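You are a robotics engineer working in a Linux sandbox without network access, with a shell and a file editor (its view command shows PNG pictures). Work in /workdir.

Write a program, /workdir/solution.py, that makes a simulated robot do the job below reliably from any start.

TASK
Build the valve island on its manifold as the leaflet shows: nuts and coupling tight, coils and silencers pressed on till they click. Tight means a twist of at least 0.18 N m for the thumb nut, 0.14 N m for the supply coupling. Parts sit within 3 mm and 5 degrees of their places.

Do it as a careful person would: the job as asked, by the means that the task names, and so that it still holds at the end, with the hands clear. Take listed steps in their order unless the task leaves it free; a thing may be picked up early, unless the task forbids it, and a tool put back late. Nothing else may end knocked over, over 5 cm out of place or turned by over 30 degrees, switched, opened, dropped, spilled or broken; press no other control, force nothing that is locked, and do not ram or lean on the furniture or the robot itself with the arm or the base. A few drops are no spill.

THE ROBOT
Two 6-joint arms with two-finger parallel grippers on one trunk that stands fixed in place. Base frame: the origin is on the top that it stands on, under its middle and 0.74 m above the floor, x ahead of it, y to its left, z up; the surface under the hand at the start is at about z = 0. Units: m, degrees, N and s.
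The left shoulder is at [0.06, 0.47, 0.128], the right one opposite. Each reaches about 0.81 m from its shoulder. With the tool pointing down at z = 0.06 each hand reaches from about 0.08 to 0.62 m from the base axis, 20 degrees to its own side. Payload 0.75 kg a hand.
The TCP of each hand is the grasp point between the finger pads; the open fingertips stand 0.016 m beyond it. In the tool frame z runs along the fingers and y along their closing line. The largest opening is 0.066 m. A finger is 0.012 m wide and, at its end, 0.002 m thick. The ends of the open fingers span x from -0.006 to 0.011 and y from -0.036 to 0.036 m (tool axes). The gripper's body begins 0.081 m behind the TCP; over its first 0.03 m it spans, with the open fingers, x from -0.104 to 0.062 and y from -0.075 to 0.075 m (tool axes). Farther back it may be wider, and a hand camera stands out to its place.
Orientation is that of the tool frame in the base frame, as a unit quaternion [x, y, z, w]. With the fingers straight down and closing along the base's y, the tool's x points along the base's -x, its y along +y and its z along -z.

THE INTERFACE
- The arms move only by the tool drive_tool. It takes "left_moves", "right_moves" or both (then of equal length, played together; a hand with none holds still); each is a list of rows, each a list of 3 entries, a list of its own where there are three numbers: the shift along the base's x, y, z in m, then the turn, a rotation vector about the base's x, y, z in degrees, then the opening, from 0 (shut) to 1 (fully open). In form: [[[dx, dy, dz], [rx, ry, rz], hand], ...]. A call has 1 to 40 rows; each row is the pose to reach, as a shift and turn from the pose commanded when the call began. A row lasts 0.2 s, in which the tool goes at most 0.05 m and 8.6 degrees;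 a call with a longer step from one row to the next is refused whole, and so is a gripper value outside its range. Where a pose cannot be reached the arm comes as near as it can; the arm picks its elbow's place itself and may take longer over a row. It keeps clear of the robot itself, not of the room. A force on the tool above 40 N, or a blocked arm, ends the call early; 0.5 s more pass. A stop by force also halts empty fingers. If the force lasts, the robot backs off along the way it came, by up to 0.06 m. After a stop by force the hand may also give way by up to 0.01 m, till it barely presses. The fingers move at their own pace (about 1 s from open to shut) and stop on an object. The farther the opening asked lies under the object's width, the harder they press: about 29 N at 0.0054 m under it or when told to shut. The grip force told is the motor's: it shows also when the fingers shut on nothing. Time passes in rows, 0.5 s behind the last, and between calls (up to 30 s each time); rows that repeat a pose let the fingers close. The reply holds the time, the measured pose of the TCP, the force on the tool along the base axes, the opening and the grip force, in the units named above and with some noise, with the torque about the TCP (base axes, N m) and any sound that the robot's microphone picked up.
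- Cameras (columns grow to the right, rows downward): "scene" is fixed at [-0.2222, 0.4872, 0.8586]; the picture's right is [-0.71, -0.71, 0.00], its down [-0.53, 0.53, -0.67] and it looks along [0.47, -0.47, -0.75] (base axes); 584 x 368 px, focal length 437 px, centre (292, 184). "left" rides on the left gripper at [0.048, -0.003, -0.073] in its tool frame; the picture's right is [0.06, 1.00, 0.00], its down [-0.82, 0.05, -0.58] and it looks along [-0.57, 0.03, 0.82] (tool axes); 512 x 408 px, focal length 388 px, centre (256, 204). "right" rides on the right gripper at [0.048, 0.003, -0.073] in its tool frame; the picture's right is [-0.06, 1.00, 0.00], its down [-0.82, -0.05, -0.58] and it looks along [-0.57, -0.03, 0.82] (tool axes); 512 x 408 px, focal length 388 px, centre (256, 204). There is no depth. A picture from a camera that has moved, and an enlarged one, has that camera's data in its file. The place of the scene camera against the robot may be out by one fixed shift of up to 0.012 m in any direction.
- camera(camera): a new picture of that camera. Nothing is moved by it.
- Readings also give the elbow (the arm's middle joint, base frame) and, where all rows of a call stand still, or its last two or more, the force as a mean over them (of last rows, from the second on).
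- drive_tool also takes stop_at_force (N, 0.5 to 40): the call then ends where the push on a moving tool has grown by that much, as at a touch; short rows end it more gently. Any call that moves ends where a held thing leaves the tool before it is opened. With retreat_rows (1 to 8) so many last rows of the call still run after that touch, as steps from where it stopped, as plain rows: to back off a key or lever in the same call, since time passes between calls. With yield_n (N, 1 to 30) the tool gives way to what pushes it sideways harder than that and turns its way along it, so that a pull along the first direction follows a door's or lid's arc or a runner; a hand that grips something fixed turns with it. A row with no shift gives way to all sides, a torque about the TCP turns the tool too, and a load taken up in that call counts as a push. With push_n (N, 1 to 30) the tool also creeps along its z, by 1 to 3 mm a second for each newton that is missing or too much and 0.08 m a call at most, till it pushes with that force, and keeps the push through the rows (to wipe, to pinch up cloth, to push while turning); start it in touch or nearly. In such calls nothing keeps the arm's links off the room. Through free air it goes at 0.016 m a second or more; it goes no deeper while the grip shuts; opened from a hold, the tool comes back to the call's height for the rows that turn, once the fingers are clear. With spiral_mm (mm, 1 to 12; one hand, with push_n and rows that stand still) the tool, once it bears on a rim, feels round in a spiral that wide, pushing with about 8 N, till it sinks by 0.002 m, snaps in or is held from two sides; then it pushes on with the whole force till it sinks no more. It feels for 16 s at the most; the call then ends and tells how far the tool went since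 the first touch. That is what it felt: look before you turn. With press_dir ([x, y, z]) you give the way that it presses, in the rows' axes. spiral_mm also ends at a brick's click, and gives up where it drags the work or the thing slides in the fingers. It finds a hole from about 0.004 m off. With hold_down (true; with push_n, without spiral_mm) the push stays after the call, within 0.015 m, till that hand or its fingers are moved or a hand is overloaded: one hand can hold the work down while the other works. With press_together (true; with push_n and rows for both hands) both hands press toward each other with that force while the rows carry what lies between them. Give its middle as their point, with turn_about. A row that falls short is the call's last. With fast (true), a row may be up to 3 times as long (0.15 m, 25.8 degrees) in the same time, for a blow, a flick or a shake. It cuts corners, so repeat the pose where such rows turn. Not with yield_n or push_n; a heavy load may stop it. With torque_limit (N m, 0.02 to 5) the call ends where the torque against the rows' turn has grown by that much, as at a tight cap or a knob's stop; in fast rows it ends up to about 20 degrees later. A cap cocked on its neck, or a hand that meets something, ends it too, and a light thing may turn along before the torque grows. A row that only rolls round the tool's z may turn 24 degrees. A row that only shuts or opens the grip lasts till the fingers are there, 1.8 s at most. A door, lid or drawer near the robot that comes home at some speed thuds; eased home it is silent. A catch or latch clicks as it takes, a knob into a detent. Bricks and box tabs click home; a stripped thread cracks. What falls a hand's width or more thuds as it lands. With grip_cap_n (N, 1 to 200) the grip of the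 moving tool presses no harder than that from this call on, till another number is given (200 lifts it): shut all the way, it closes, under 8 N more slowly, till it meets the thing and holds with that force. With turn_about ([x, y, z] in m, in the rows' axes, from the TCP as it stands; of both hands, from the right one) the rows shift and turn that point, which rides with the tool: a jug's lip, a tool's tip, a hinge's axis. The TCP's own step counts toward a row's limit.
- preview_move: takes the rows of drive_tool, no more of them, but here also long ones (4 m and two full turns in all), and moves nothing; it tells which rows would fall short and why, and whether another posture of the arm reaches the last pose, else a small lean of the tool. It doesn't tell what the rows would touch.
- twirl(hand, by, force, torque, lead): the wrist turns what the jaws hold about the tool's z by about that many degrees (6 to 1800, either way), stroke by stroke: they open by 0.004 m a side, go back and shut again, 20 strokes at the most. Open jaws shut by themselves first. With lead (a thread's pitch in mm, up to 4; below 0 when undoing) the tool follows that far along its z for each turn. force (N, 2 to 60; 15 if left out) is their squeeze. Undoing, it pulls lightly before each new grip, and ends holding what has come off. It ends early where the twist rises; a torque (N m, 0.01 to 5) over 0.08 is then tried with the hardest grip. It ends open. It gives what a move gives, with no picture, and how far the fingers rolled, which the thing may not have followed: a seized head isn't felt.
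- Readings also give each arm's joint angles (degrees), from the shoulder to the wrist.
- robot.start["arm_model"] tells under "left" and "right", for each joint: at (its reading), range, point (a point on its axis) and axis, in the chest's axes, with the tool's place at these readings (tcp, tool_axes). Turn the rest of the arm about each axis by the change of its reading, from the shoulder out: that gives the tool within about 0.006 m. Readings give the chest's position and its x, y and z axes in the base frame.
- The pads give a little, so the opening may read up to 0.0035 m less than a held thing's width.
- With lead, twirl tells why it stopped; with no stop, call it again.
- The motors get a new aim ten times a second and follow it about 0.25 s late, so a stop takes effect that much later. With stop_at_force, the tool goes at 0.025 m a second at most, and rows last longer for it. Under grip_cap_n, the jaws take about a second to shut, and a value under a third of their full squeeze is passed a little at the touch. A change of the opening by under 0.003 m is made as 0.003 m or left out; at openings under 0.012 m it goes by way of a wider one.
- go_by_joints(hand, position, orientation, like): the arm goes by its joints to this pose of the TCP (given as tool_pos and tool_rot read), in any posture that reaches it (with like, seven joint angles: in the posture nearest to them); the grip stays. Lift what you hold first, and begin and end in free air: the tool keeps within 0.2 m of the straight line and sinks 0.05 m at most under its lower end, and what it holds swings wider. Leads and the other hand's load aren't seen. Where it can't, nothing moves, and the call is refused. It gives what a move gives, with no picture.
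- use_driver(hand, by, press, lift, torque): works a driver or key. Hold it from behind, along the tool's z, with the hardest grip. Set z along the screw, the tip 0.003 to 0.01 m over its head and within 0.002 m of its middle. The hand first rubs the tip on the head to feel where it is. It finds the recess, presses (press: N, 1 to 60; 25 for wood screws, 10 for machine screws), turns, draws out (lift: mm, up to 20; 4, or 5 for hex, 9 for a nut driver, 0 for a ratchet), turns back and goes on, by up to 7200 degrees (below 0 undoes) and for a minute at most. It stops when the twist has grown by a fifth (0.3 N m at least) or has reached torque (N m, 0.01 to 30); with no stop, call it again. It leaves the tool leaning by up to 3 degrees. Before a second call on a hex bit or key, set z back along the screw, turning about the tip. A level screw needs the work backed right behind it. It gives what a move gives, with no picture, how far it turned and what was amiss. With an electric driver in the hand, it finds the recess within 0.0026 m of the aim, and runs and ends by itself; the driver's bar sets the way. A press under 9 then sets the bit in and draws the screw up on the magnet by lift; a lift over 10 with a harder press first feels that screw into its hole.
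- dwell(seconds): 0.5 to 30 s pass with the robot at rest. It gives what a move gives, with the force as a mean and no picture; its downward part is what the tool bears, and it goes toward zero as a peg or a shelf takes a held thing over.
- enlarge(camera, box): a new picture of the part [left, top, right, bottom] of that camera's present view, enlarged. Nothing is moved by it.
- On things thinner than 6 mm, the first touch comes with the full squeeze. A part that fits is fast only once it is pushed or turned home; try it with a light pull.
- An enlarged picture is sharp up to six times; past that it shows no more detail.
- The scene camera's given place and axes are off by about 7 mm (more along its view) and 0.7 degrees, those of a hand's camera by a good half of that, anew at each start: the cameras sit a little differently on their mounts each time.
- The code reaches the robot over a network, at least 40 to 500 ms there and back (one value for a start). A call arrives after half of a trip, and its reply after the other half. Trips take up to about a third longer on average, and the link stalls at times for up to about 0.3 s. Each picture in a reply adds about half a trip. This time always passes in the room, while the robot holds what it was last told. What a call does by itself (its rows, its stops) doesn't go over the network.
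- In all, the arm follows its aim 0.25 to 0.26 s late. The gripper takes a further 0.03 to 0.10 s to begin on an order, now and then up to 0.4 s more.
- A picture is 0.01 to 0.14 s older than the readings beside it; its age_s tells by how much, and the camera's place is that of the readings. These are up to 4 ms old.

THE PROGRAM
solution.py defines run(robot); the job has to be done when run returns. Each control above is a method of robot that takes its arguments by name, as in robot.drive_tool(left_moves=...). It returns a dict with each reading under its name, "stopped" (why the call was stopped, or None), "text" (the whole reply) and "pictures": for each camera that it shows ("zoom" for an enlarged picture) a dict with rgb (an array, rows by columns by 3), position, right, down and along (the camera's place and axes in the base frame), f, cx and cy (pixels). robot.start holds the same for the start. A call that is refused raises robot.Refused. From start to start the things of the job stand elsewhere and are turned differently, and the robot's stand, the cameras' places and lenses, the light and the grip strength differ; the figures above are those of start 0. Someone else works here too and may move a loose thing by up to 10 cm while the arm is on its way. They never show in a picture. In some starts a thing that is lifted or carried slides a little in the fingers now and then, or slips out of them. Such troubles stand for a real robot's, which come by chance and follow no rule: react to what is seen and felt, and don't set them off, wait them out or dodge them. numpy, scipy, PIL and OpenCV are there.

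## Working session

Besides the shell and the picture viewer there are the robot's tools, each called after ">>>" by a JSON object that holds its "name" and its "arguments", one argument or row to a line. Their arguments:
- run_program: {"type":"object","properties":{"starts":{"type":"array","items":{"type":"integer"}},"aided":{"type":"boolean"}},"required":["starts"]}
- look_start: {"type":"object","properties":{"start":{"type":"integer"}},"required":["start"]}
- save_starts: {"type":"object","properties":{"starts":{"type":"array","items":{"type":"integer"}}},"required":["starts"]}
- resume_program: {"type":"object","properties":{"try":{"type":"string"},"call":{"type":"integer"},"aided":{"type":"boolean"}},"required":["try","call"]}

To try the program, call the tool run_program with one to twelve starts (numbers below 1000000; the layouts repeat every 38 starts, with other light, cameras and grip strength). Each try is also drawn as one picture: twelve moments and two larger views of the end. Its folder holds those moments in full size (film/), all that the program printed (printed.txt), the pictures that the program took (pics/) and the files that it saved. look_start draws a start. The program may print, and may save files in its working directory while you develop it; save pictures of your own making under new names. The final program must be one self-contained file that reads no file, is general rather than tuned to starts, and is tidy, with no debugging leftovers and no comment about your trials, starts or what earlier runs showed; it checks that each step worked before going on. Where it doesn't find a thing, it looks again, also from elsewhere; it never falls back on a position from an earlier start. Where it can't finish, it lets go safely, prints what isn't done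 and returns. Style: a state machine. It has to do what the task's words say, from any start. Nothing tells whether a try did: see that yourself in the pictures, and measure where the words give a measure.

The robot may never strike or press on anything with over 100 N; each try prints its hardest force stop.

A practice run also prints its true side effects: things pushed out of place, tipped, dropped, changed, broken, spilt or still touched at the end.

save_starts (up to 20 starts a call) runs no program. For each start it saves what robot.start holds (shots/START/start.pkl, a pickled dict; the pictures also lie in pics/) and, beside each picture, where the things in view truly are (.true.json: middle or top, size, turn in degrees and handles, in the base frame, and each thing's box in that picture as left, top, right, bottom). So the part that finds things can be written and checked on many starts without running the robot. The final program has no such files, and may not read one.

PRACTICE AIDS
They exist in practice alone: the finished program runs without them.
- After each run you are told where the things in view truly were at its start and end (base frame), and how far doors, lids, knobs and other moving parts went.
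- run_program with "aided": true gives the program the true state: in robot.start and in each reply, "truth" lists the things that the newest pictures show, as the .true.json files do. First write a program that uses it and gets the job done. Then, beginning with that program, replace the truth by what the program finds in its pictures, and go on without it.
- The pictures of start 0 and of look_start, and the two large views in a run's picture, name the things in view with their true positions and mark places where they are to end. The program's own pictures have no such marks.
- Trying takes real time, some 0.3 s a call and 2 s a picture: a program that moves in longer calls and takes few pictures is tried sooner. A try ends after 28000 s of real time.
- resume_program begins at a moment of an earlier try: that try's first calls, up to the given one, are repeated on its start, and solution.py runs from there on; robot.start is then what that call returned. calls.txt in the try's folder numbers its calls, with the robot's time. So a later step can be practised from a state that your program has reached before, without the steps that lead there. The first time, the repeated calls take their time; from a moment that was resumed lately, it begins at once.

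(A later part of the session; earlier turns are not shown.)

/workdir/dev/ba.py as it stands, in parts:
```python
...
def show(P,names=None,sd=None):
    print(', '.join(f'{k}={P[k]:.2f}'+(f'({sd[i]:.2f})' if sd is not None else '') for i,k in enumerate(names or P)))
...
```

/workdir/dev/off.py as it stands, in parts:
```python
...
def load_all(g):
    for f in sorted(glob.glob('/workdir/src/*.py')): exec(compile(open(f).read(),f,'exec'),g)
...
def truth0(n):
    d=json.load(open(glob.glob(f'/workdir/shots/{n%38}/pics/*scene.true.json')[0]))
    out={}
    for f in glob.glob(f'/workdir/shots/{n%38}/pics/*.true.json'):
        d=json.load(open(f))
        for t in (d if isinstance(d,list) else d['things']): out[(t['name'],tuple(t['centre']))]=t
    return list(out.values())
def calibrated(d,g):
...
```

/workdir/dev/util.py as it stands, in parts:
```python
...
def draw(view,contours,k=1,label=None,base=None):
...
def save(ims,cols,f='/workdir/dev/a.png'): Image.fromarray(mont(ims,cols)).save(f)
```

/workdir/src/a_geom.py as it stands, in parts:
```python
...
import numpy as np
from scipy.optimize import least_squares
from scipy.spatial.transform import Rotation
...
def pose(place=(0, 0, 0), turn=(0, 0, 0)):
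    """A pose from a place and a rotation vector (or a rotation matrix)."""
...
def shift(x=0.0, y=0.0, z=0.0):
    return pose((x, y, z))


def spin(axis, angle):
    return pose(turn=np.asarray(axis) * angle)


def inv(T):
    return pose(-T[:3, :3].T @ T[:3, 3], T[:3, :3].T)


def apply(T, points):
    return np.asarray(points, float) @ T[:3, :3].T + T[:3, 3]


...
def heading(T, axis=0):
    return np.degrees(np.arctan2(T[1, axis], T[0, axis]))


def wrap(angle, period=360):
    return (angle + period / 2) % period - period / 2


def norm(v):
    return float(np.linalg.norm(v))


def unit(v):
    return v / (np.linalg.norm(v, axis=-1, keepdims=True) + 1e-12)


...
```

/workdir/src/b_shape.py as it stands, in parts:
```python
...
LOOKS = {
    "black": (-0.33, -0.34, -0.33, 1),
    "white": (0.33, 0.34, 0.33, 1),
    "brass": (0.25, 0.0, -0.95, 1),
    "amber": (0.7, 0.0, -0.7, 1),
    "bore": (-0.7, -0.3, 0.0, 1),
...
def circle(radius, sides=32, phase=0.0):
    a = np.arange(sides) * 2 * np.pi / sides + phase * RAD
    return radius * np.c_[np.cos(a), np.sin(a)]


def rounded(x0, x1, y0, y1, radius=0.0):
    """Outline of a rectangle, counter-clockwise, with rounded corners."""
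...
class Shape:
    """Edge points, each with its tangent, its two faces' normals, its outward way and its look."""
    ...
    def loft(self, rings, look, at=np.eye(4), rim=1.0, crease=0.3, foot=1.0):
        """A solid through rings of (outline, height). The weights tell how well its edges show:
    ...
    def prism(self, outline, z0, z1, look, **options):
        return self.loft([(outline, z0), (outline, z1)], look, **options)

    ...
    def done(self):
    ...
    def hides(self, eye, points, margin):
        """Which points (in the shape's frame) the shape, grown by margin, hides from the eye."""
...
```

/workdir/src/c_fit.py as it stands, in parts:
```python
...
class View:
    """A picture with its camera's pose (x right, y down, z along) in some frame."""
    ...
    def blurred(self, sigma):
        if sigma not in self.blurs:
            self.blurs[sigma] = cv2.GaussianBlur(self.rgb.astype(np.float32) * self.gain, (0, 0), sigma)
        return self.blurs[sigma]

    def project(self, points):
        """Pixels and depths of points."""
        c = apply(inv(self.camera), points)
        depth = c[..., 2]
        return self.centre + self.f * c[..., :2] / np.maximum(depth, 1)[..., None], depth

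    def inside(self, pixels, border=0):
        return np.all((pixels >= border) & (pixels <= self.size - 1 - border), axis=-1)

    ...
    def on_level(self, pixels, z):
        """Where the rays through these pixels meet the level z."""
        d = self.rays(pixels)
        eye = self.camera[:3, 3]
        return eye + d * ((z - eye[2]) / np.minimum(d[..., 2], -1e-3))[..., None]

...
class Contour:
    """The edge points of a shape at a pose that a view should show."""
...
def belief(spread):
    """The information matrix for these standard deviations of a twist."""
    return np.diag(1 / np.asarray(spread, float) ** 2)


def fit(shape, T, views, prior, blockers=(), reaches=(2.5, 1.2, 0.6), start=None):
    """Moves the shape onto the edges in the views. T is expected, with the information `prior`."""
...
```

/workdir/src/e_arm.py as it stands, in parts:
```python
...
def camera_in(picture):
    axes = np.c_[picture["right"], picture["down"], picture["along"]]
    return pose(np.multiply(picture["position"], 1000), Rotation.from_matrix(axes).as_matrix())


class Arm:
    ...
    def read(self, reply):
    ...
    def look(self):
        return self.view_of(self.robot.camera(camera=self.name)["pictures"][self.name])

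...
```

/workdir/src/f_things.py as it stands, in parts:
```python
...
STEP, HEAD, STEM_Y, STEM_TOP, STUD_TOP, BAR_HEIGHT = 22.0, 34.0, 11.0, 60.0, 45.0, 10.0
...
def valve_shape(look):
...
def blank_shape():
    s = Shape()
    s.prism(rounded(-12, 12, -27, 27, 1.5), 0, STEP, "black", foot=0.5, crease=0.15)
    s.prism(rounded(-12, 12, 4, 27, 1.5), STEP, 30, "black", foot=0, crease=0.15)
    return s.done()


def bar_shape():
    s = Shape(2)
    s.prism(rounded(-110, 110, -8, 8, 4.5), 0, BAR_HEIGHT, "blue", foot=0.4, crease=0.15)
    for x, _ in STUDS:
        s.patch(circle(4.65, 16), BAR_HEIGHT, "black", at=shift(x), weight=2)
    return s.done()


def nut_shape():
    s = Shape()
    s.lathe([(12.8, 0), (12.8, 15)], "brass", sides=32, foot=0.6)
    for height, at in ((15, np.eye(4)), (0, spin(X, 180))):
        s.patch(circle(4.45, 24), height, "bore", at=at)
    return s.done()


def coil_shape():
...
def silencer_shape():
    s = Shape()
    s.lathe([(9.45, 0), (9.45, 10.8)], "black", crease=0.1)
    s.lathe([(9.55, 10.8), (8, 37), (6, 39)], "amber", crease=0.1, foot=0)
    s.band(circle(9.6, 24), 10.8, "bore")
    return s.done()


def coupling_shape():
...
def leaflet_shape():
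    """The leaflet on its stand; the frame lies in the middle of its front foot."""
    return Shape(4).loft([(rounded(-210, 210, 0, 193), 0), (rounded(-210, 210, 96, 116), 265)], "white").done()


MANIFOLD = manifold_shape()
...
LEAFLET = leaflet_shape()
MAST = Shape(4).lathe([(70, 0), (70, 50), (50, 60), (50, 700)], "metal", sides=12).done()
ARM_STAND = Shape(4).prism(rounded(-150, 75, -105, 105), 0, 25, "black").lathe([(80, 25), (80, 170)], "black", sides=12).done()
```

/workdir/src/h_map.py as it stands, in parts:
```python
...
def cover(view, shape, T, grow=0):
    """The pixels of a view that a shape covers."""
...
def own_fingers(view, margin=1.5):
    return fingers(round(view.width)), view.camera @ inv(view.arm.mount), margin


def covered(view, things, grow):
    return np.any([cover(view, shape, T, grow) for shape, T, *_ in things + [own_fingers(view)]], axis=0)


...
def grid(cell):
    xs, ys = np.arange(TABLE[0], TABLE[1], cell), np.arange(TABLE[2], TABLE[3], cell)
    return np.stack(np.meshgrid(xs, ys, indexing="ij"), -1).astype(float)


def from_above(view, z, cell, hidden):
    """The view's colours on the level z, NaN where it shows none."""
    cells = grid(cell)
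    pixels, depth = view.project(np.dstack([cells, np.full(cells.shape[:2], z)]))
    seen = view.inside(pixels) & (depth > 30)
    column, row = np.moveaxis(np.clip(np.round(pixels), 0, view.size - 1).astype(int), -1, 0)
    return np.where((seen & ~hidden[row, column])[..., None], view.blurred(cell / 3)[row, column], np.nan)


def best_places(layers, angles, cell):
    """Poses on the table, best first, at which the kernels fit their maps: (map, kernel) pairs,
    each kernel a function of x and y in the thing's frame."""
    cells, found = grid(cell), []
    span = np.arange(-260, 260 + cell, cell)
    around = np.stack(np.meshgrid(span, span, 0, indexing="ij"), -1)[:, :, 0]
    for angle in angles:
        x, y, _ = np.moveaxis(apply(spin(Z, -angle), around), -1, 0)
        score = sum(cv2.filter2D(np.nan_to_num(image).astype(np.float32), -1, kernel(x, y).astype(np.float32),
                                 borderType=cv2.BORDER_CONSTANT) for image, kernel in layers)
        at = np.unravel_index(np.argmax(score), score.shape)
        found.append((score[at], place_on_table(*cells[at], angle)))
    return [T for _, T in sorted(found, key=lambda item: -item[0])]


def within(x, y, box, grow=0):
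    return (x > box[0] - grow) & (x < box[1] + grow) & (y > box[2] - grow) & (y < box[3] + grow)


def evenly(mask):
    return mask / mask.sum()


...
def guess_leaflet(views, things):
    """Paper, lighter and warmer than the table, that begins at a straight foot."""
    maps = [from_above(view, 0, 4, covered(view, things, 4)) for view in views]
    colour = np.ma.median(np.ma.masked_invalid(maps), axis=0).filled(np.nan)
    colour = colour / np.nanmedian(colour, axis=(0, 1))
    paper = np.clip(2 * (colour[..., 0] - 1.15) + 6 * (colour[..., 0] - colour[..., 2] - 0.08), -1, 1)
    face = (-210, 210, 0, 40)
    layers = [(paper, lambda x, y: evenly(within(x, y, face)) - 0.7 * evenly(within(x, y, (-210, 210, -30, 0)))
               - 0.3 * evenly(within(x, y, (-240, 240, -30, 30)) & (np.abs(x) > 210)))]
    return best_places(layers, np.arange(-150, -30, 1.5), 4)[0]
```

View /workdir/dev/a.png

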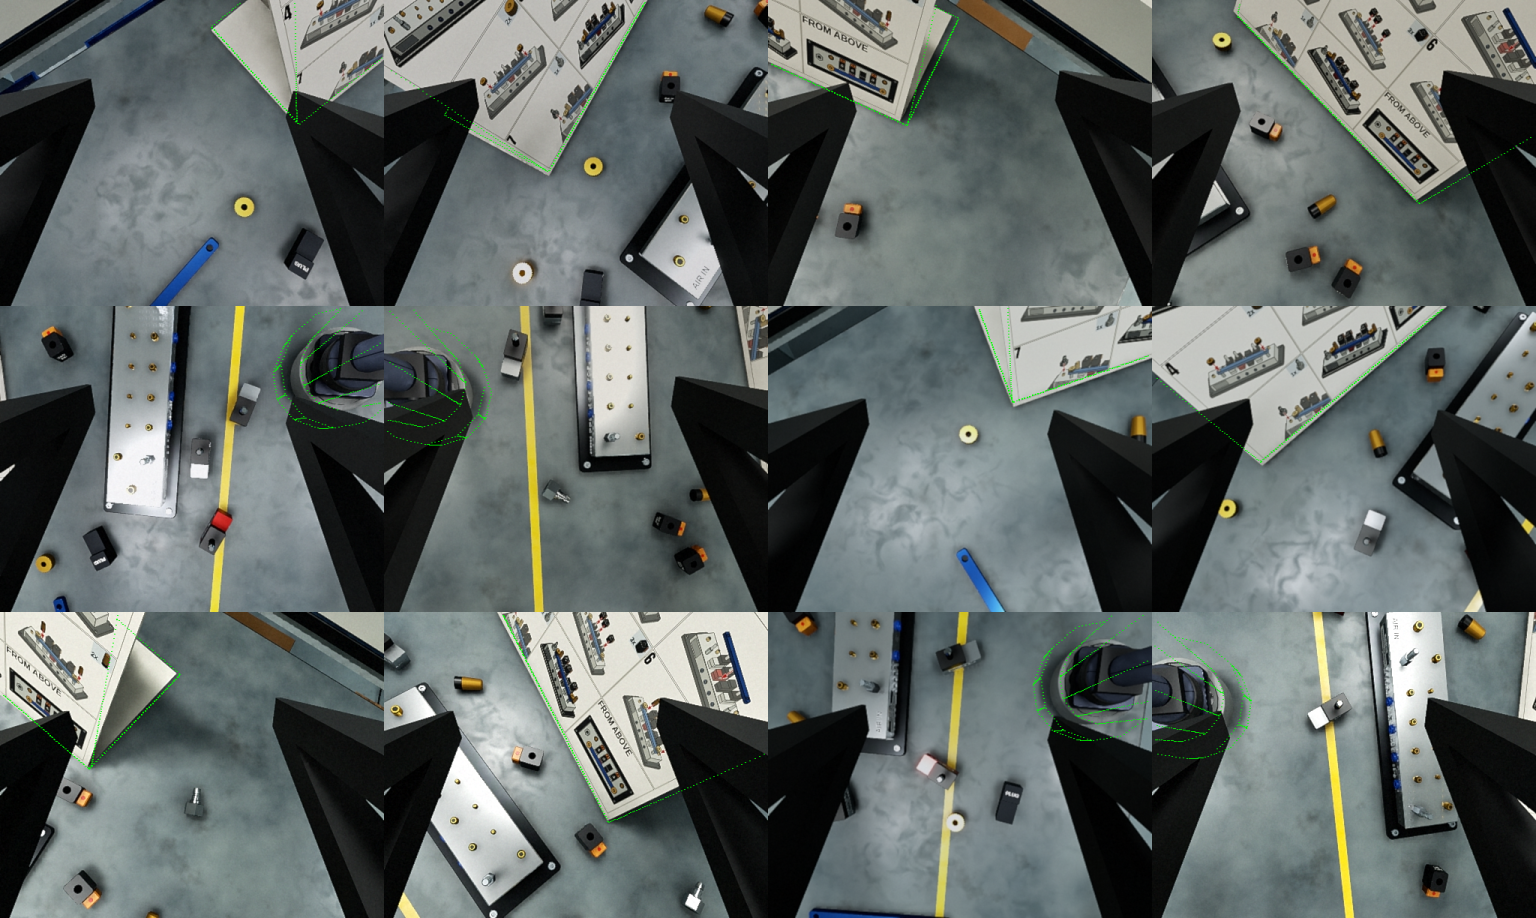

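```bash
cd /workdir && python3 - <<'EOF'
s=open('/workdir/src/f_things.py').read()
s=s.replace('''    return Shape(4).loft([(rounded(-210, 210, 0, 193), 0), (rounded(-210, 210, 96, 116), 265)], "white").done()''',
'''    s = Shape(4).loft([(rounded(-210, 210, 0, 8), 0), (rounded(-210, 210, 132, 145), 265)], "white", crease=0)
    return s.prism(rounded(-210, 210, 0, 193), 0, 3, "white", crease=0).done()''')
s=s.replace('[(70, 0), (70, 50), (50, 60), (50, 700)]','[(60, 0), (60, 40), (48, 50), (48, 700)]')
open('/workdir/src/f_things.py','w').write(s)
s=open('/workdir/src/h_map.py').read()
s=s.replace('''def from_above(view, z, cell, hidden):
    """The view's colours on the level z, NaN where it shows none."""''','''def from_above(view, z, cell, hidden, image=None):
    """The view's colours (or another image of it) on the level z, NaN where it shows none."""
    image = view.blurred(cell / 3) if image is None else image''')
s=s.replace("view.blurred(cell / 3)[row, column]","image[row, column]")
s=s.replace("np.ma.median(np.ma.masked_invalid(maps), axis=0).filled(np.nan)","middling(maps)")
s=s.replace('''def best_places(''','''def middling(maps):
    return np.ma.median(np.ma.masked_invalid(maps), axis=0).filled(np.nan)


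def best_places(''')
open('/workdir/src/h_map.py','w').write(s)
EOF
cat > src/i_parts.py <<'EOF'


# ---------------------------------------------------------------------------------------------
# Recognising the loose parts by their colours and their edges.
# ---------------------------------------------------------------------------------------------

def resting(shape, turn):
    """The shape, turned so, on the table with its middle over the origin."""
    T = turn @ pose(-shape.middle)
    return shift(z=-apply(T, shape.corners)[:, 2].min()) @ T


class Kind:
    """A kind of part, and the ways it can lie: (turn, step and period of the headings to try)."""

    def __init__(self, name, shape, count, rests):
        self.name, self.shape, self.count = name, shape, count
        self.rests = [(resting(shape, turn), period) for turn, period in rests]


UPRIGHT = np.eye(4)
SILVER = Kind("silver valve", valve_shape("white"), 2, [(UPRIGHT, 360)])
RED = Kind("red valve", valve_shape("red"), 1, [(UPRIGHT, 360)])
BLANK = Kind("blanking block", blank_shape(), 1, [(UPRIGHT, 360)])
BAR = Kind("clamp bar", bar_shape(), 1, [(UPRIGHT, 180)])
NUT = Kind("thumb nut", nut_shape(), 2, [(UPRIGHT, 1)])
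COIL = Kind("coil", coil_shape(), 3, [(UPRIGHT, 360)])
SILENCER = Kind("silencer", silencer_shape(), 2, [(spin(Y, 93.4), 360)])
COUPLING = Kind("supply coupling", coupling_shape(), 1, [(spin(Y, 90) @ spin(Z, 30), 360), (spin(Y, 90), 360)])
SMALL_KINDS = [SILVER, RED, BLANK, NUT, COIL, SILENCER, COUPLING]


def ramp(value, zero, one):
    return np.clip((value - zero) / (one - zero), 0, 1)


class Colours:
    """How each pixel of a view differs from the bare table, and how well it suits each look."""

    def __init__(self, view, hidden):
        rgb = view.blurred(0.7) + 4
        small = cv2.resize(rgb, None, fx=0.25, fy=0.25, interpolation=cv2.INTER_AREA)
        free = cv2.resize(hidden.astype(np.float32), small.shape[1::-1], interpolation=cv2.INTER_AREA) == 0
        free &= (np.ptp(small, axis=2) < 0.3 * small.mean(2)) & (small.mean(2) > 45)
        table = usual = np.median(small[free], axis=0) if free.any() else np.full(3, 120.0)
        sigma = 0.25 * 30 * view.f / view.camera[2, 3]
        for tolerance in (0.5, 0.25, 0.18):
            weight = (free & (np.abs(np.log(small / table)).max(2) < tolerance)).astype(np.float32)
            table = ((cv2.GaussianBlur(small * weight[..., None], (0, 0), sigma) + 0.01 * usual)
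                     / (cv2.GaussianBlur(weight, (0, 0), sigma) + 0.01)[..., None])
        r, g, b = np.moveaxis(rgb / cv2.resize(table, rgb.shape[1::-1]), -1, 0)
        level, warmth = (r + g + b) / 3, (r - b) / (r + b + 0.3)
        hue = (g - b) / np.maximum(r - b, 0.05)
        warm, cool = ramp(warmth, 0.08, 0.22), ramp(warmth, -0.12, -0.25)
        grey = 1 - warm - cool
        dark, light = grey * ramp(level, 0.72, 0.45), grey * ramp(level, 1.12, 1.4)
        plain = grey - dark - light
        suits = {
            "black": dark - 0.25 * plain - 0.5 * light - warm - cool,
            "white": light + 0.05 * plain - 0.1 * dark - warm - cool,
            "metal": 0.6 * light + 0.3 * dark - 0.05 * plain - warm - cool,
            "brass": warm * (2 * ramp(hue, 0.4, 0.65) - 0.7) - 0.7 * plain - 0.3 * dark - cool,
            "amber": warm * (2 * ramp(hue, 0.15, 0.35) * ramp(hue, 0.9, 0.72) - 0.7) - 0.7 * plain - 0.3 * (dark + light) - cool,
            "red": warm * (2.3 * ramp(hue, 0.35, 0.15) - 0.8) - 0.7 * plain - 0.3 * (dark + light) - cool,
            "blue": 1.3 * cool - 0.6 * plain - warm,
            "bore": dark,
        }
        self.suits = np.dstack([suits[look] for look in LOOKS]).astype(np.float32) * ~hidden[..., None]
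        self.odd = np.dstack([1 - plain, cool]).astype(np.float32)
        self.view, self.hidden = view, hidden

    def score(self, shape, T, shifts):
        """For each shift of its image (pixels): the area (mm2) on which the shape's colours show."""
        eye = apply(inv(T), self.view.camera[:3, 3])
        facing = np.einsum("ij,ij->i", unit(eye - shape.spots[:, :3]), shape.spots[:, 3:6])
        spots, facing = shape.spots[facing > 0.15], facing[facing > 0.15]
        shown = ~shape.hides(eye, spots[:, :3] + 0.05 * spots[:, 3:6], -0.02)
        spots, facing = spots[shown], facing[shown]
        pixels = self.view.project(apply(T, spots[:, :3]))[0][:, None] + shifts
        column, row = np.moveaxis(np.clip(np.round(pixels), 0, self.view.size - 1).astype(int), -1, 0)
        suits = self.suits[row, column, spots[:, 7:].astype(int)] * self.view.inside(pixels)
        return (facing * spots[:, 6]) @ suits


def odd_places(colours):
    """Places on the table where something is to be seen, the clearest first."""
    odd = middling([from_above(c.view, 10, 3, c.hidden, c.odd)[..., 0] for c in colours])
    odd = cv2.GaussianBlur(np.nan_to_num(odd).astype(np.float32), (0, 0), 2.6)
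    odd -= median_filter(odd, size=(1, 61))
    peaks = (odd == maximum_filter(odd, size=13)) & (odd > 0.12)
    return grid(3)[peaks][np.argsort(-odd[peaks])]


def guess_bar(colours):
    blue = middling([from_above(c.view, BAR_HEIGHT, 4, c.hidden, c.odd) @ [0.3, 1] for c in colours])
    box = (-110, 110, -8, 8)
    kernel = lambda x, y: evenly(within(x, y, box)) - evenly(within(x, y, box, 24) & ~within(x, y, box, 6))
    return best_places([(blue, kernel)], np.arange(0, 180, 2.5), 4)[0]


def evidence(shape, T, colours, blockers, span, step):
    """Slides the shape across a view: its best pose, and how much speaks for it there."""
    view = colours.view
    c = Contour(shape, T, view, blockers, most=120)
    if len(c.index) < 10:
        return T, 0.0
    scale = np.median(c.scale)
    offsets = np.arange(-span, span + step / 2, step) * scale
    shifts = np.array(np.meshgrid(offsets, offsets)).reshape(2, -1).T
    response = c.response(c.pixels[:, None] + shifts, max(1.0, round(1.2 * step * scale) / 2))
    edges = (c.weight * np.where(c.look[:, 3] > 0, 1, 0.6)) @ (response - 0.3) * 5 / scale
    scores = edges + colours.score(shape, T, shifts) / 25
    middle = apply(T, shape.middle)
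    place = view.on_level(view.project(middle)[0] + shifts[np.argmax(scores)], middle[2])
    return pose(place - middle) @ T, scores.max()


def on_table(T, spread=10.0, lift=1.0):
    """The information on the pose of a part that rests on the table."""
    A = np.kron(np.eye(2), T[:3, :3])
    return A.T @ belief([spread, spread, lift, 0.7, 0.7, 15]) @ A


def recognise(place, colours, blockers, kinds=SMALL_KINDS, span=18):
    """What may lie near this place: (evidence, kind, pose) for each kind, the likeliest first."""
    found = []
    for kind in kinds:
        tries = [shift(*place) @ spin(Z, angle) @ rest for rest, period in kind.rests for angle in range(0, period, 20)]
        tries = [[evidence(kind.shape, T, c, blockers(c.view), span, 3) for c in colours] for T in tries]
        results = []
        for starts in sorted(tries, key=lambda row: -sum(score for _, score in row))[:3]:
            poses = [fit(kind.shape, T, [c.view], on_table(T), blockers(c.view), (4, 2.5, 1.5)).T for (T, _), c in zip(starts, colours)]
            scores = [evidence(kind.shape, T, c, blockers(c.view), 0, 1)[1] for T, c in zip(poses, colours)]
            results.append((np.mean(scores), kind, poses[np.argmax(scores)]))
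        found.append(max(results, key=lambda item: item[0]))
    return sorted(found, key=lambda item: -item[0])
EOF
sed -i 's/^from scipy.optimize import least_squares/from scipy.ndimage import maximum_filter, median_filter\nfrom scipy.optimize import least_squares/' src/a_geom.py
cat >> dev/off.py <<'EOF'
NAMES={'silver air valve':'silver valve','red air valve':'red valve','solenoid coil':'coil','exhaust silencer':'silencer'}
def tname(t): return NAMES.get(t['name'],t['name'])
def tcentre(t): return np.array(t['centre'])*1000
def thead(t): return t['yaw']+(270 if t['name']=='supply coupling' else 0)
def phead(kind,T): return heading(T,2) if abs(T[2,2])<.5 else heading(T)
EOF
cat > dev/t17.py <<'EOF'
from off import *
load_all(globals())
ims=[]
for n in map(int,sys.argv[1:]):
    L,A,V,cal,st=calibrated(f'runs/017_start{n}',globals())
    t0=time.time()
    things=st+[(MANIFOLD,cal.manifold)]
    T=guess_leaflet(V,things); T=fit(LEAFLET,T,V,belief([10,10,1,.1,.1,3]),[],(12,8,5)).T
    things.append((LEAFLET,T))
    C=[Colours(v,covered(v,things,4)) for v in V]
    Tb=guess_bar(C); tr=truth0(n)
    t=[t for t in tr if t['name']=='clamp bar'][0]; print(n,'bar',Tb[:2,3]-tcentre(t)[:2],wrap(heading(Tb)-t['yaw'],180))
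    for c in C: c.hidden|=cover(c.view,BAR.shape,Tb,7)
    P=odd_places(C); print(len(P),time.time()-t0)
    for p in P[:18]:
        def clear(c):
            px=c.view.project(np.array([[*p,10]])+np.c_[circle(22,12),np.zeros(12)])[0]
            col,row=np.clip(px,0,c.view.size-1).astype(int).T
            return (c.view.inside(px)&~c.hidden[row,col]).mean()
        cs=sorted(C,key=lambda c:-clear(c)-0.1*np.hypot(*(c.view.camera[:2,3]-p))/400)[:2]
        cs=[c for c in cs if clear(c)>0.5]
        t=min(tr,key=lambda t:norm(tcentre(t)[:2]-p)); d=norm(tcentre(t)[:2]-p)
        if not cs: print('  unseen',p,tname(t),round(d)); continue
        r=recognise(p,cs,lambda v:[own_fingers(v)])
        s,k,T=r[0]
        ok=k.name==tname(t) and d<30
        print('  ','ok ' if ok else 'BAD' if d<30 else '---',tname(t)[:10].ljust(10),round(d),len(cs),' '.join(f'{k.name[:6]}:{s:.0f}' for s,k,_ in r[:3]),*((apply(T,k.shape.middle)-tcentre(t),round(wrap(phead(k,T)-thead(t)))) if ok else ()))
    print(time.time()-t0)
EOF
python3 -W ignore dev/t17.py 6 12 14
```

```text
6 bar [-7. -4.] -0.5
24 3.615814447402954
   ok  blanking b 14 2 blanki:129 red va:37 silver:34 [-7.45  0.03 -0.45] 0
   ok  coil       3 2 coil:108 blanki:45 red va:25 [-6.29  5.12 -0.43] 1
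   ok  coil       5 2 coil:104 blanki:40 silenc:31 [-5.89  4.55 -0.32] 1
   --- coil       475 1 silver:35 supply:22 blanki:-3
   ok  coil       4 2 coil:114 blanki:49 silenc:25 [-1.25  5.99 -0.31] 1
   ok  thumb nut  6 2 thumb :54 silenc:33 supply:5 [-5.15  1.48 -0.45] -1
   ok  thumb nut  9 2 thumb :27 supply:18 silenc:13 [-7.57  1.71 -0.46] 13
   ok  silencer   6 2 silenc:90 thumb :14 supply:11 [-2.41  3.07 -0.33] 2
   ok  silver val 17 2 silver:74 blanki:59 red va:44 [-5.21  1.8  -0.29] 1
   --- leaflet    220 1 blanki:45 supply:10 red va:3
   ok  silencer   4 1 silenc:86 coil:11 thumb :9 [-1.14  0.7  -0.38] 1
   --- silencer   190 1 blanki:41 supply:6 coil:5
   ok  silver val 21 2 silver:80 coil:41 red va:39 [-4.72 -0.88 -0.08] 0
   --- silencer   384 1 supply:23 silver:2 silenc:-16
   ok  red valve  13 2 red va:114 coil:42 silver:39 [-6.27 -0.82 -0.42] 1
   --- coil       435 2 supply:20 silver:12 blanki:-15
   ok  supply cou 4 2 supply:37 coil:20 blanki:15 [-1.13  1.89  1.53] 2
   --- silencer   281 1 silenc:7 thumb :-2 supply:-3
28.91777753829956
12 bar [ 0. -4.] -1.0
22 2.7410926818847656
   ok  coil       6 2 coil:111 silenc:36 blanki:34 [-7.93  0.53 -0.33] 0
   ok  blanking b 4 2 blanki:103 red va:46 silver:40 [-2.05 -4.82 -0.33] -1
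   ok  silver val 15 2 silver:102 blanki:54 red va:43 [-5.49 -2.3  -0.47] -1
   ok  silencer   9 2 silenc:76 coil:20 supply:17 [-6.88  0.9  -0.4 ] -1
   ok  thumb nut  7 2 thumb :28 silenc:20 supply:5 [-7.93 -2.44 -0.55] -48
   ok  coil       10 2 coil:104 blanki:32 silenc:24 [-7.02  1.73  0.15] 0
   ok  red valve  19 2 red va:31 blanki:23 supply:19 [ 0.42 -1.77 -0.16] -1
   ok  silver val 17 2 silver:90 red va:33 supply:30 [-2.08  0.71 -0.36] 0
   --- thumb nut  366 1 supply:3 silenc:-5 blanki:-14
   BAD thumb nut  5 2 supply:10 thumb :9 silenc:6
   ok  supply cou 17 2 supply:48 silver:16 blanki:-7 [-6.45  0.42  1.51] -2
   ok  coil       19 2 coil:103 silenc:39 blanki:23 [-6.33  0.85 -0.11] 0
   --- leaflet    231 2 blanki:33 supply:-2 red va:-6
   ok  coil       8 2 coil:79 silenc:22 supply:12 [-6.3   0.84 -0.1 ] 0
   --- coil       219 1 blanki:35 supply:14 silenc:9
   --- thumb nut  294 1 blanki:18 supply:15 coil:7
   --- red valve  150 2 blanki:26 silenc:3 supply:-1
   ok  silencer   9 2 silenc:69 thumb :24 coil:20 [-7.49  1.3  -0.26] 1
26.423377990722656
14 bar [-8.  5.] 0.5
21 3.0445401668548584
   ok  blanking b 1 2 blanki:104 coil:32 silver:32 [-6.32  3.91 -0.67] 1
   ok  coil       12 2 coil:128 blanki:42 silenc:33 [ 2.63  7.29 -0.45] 4
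   ok  coil       5 2 coil:115 blanki:46 silenc:24 [ 4.82  6.19 -0.21] -1
   ok  coil       9 1 coil:109 blanki:37 silenc:32 [ 4.73  0.93 -0.36] 1
   --- coil       162 1 blanki:38 coil:2 supply:2
   ok  silencer   9 2 silenc:69 supply:15 thumb :15 [ 3.55  3.44 -0.22] 2
   --- thumb nut  200 1 thumb :36 supply:8 silenc:7
   ok  silver val 9 2 silver:47 supply:28 coil:7 [-3.18  5.47 -0.43] 2
   ok  red valve  7 2 red va:57 supply:26 blanki:24 [-6.87  2.01 -0.3 ] 1
   ok  thumb nut  2 2 thumb :27 silenc:10 supply:2 [ 0.01 -1.76 -0.48] -97
   ok  silencer   9 2 silenc:92 thumb :17 supply:6 [ 7.54  5.44 -0.4 ] 2
   --- silver val 364 1 blanki:33 silver:20 coil:15
   --- silver val 416 1 supply:1 blanki:-1 silver:-5
   BAD silver val 17 2 blanki:23 silver:22 supply:19
   ok  supply cou 16 2 supply:25 silenc:5 silver:-2 [ 3.1  20.02 -0.27] 124
   ok  silver val 22 1 silver:39 supply:22 blanki:19 [-5.73  1.47 -0.14] 1
   --- silencer   236 2 blanki:24 supply:6 silver:-4
   --- silver val 161 2 blanki:5 thumb :-1 supply:-5
30.13693618774414
```

```bash
cd /workdir
ls src; python3 - <<'EOF'
import pickle
d=pickle.load(open('/workdir/shots/0/start.pkl','rb'))
print(d['arm_model']['left']['range']); print([k for k in d])
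EOF
```

```text
a_geom.py
b_shape.py
c_fit.py
d_chain.py
e_arm.py
f_things.py
g_calib.py
h_map.py
i_parts.py
[[-175.0, 175.0], [-104.0, 70.0], [0.0, 0.0], [2.0, 178.0], [-175.0, 175.0], [-105.0, 126.0], [-175.0, 175.0]]
['stopped', 'text', 'clock', 'left_tool_pos', 'left_tool_rot', 'left_force', 'left_torque', 'left_gripper_width', 'left_gripper_force', 'left_joint angles', 'left_elbow', 'right_tool_pos', 'right_tool_rot', 'right_force', 'right_torque', 'right_gripper_width', 'right_gripper_force', 'right_joint angles', 'right_elbow', 'chest position', 'chest axes', 'pictures', 'arm_model']
```

```bash
cd /workdir && cat > dev/t18.py <<'EOF'
from off import *
load_all(globals())
L,A,V,cal,st=calibrated(f'runs/017_start6',globals())
c=A['left'].chain; print(c.upper,c.fore,c.tool,c.crank,c.shoulder,c.hand)
ims=[]
S=Shape(2).prism(rounded(-150, 54, -102, 102), 0, 20, "black").prism(circle(80,8),20,78,"black").done()
for k in (0,2,7,8,10,15):
    v=V[k]; ims.append(draw(v,[Contour(S,shift(*v.arm.chain.shoulder[:2]),v)]))
p=L[0]['r']['pictures']['scene']
for n in (0,1,2):
    d=pickle.load(open(f'shots/{n}/start.pkl','rb')); p=d['pictures']['scene']; v=View(p,camera_in(p))
    ims.append(draw(v,[Contour(S,shift(60,y),v) for y in (-470,470)]+[Contour(MAST,np.eye(4),v)]))
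save(ims,3)
EOF
python3 -W ignore dev/t18.py
```

```text
305.92242480733574 299.99773332477025 199.70425633921775 11.218345387715175 [ 60.1 469.9 127.9] -1.0
```

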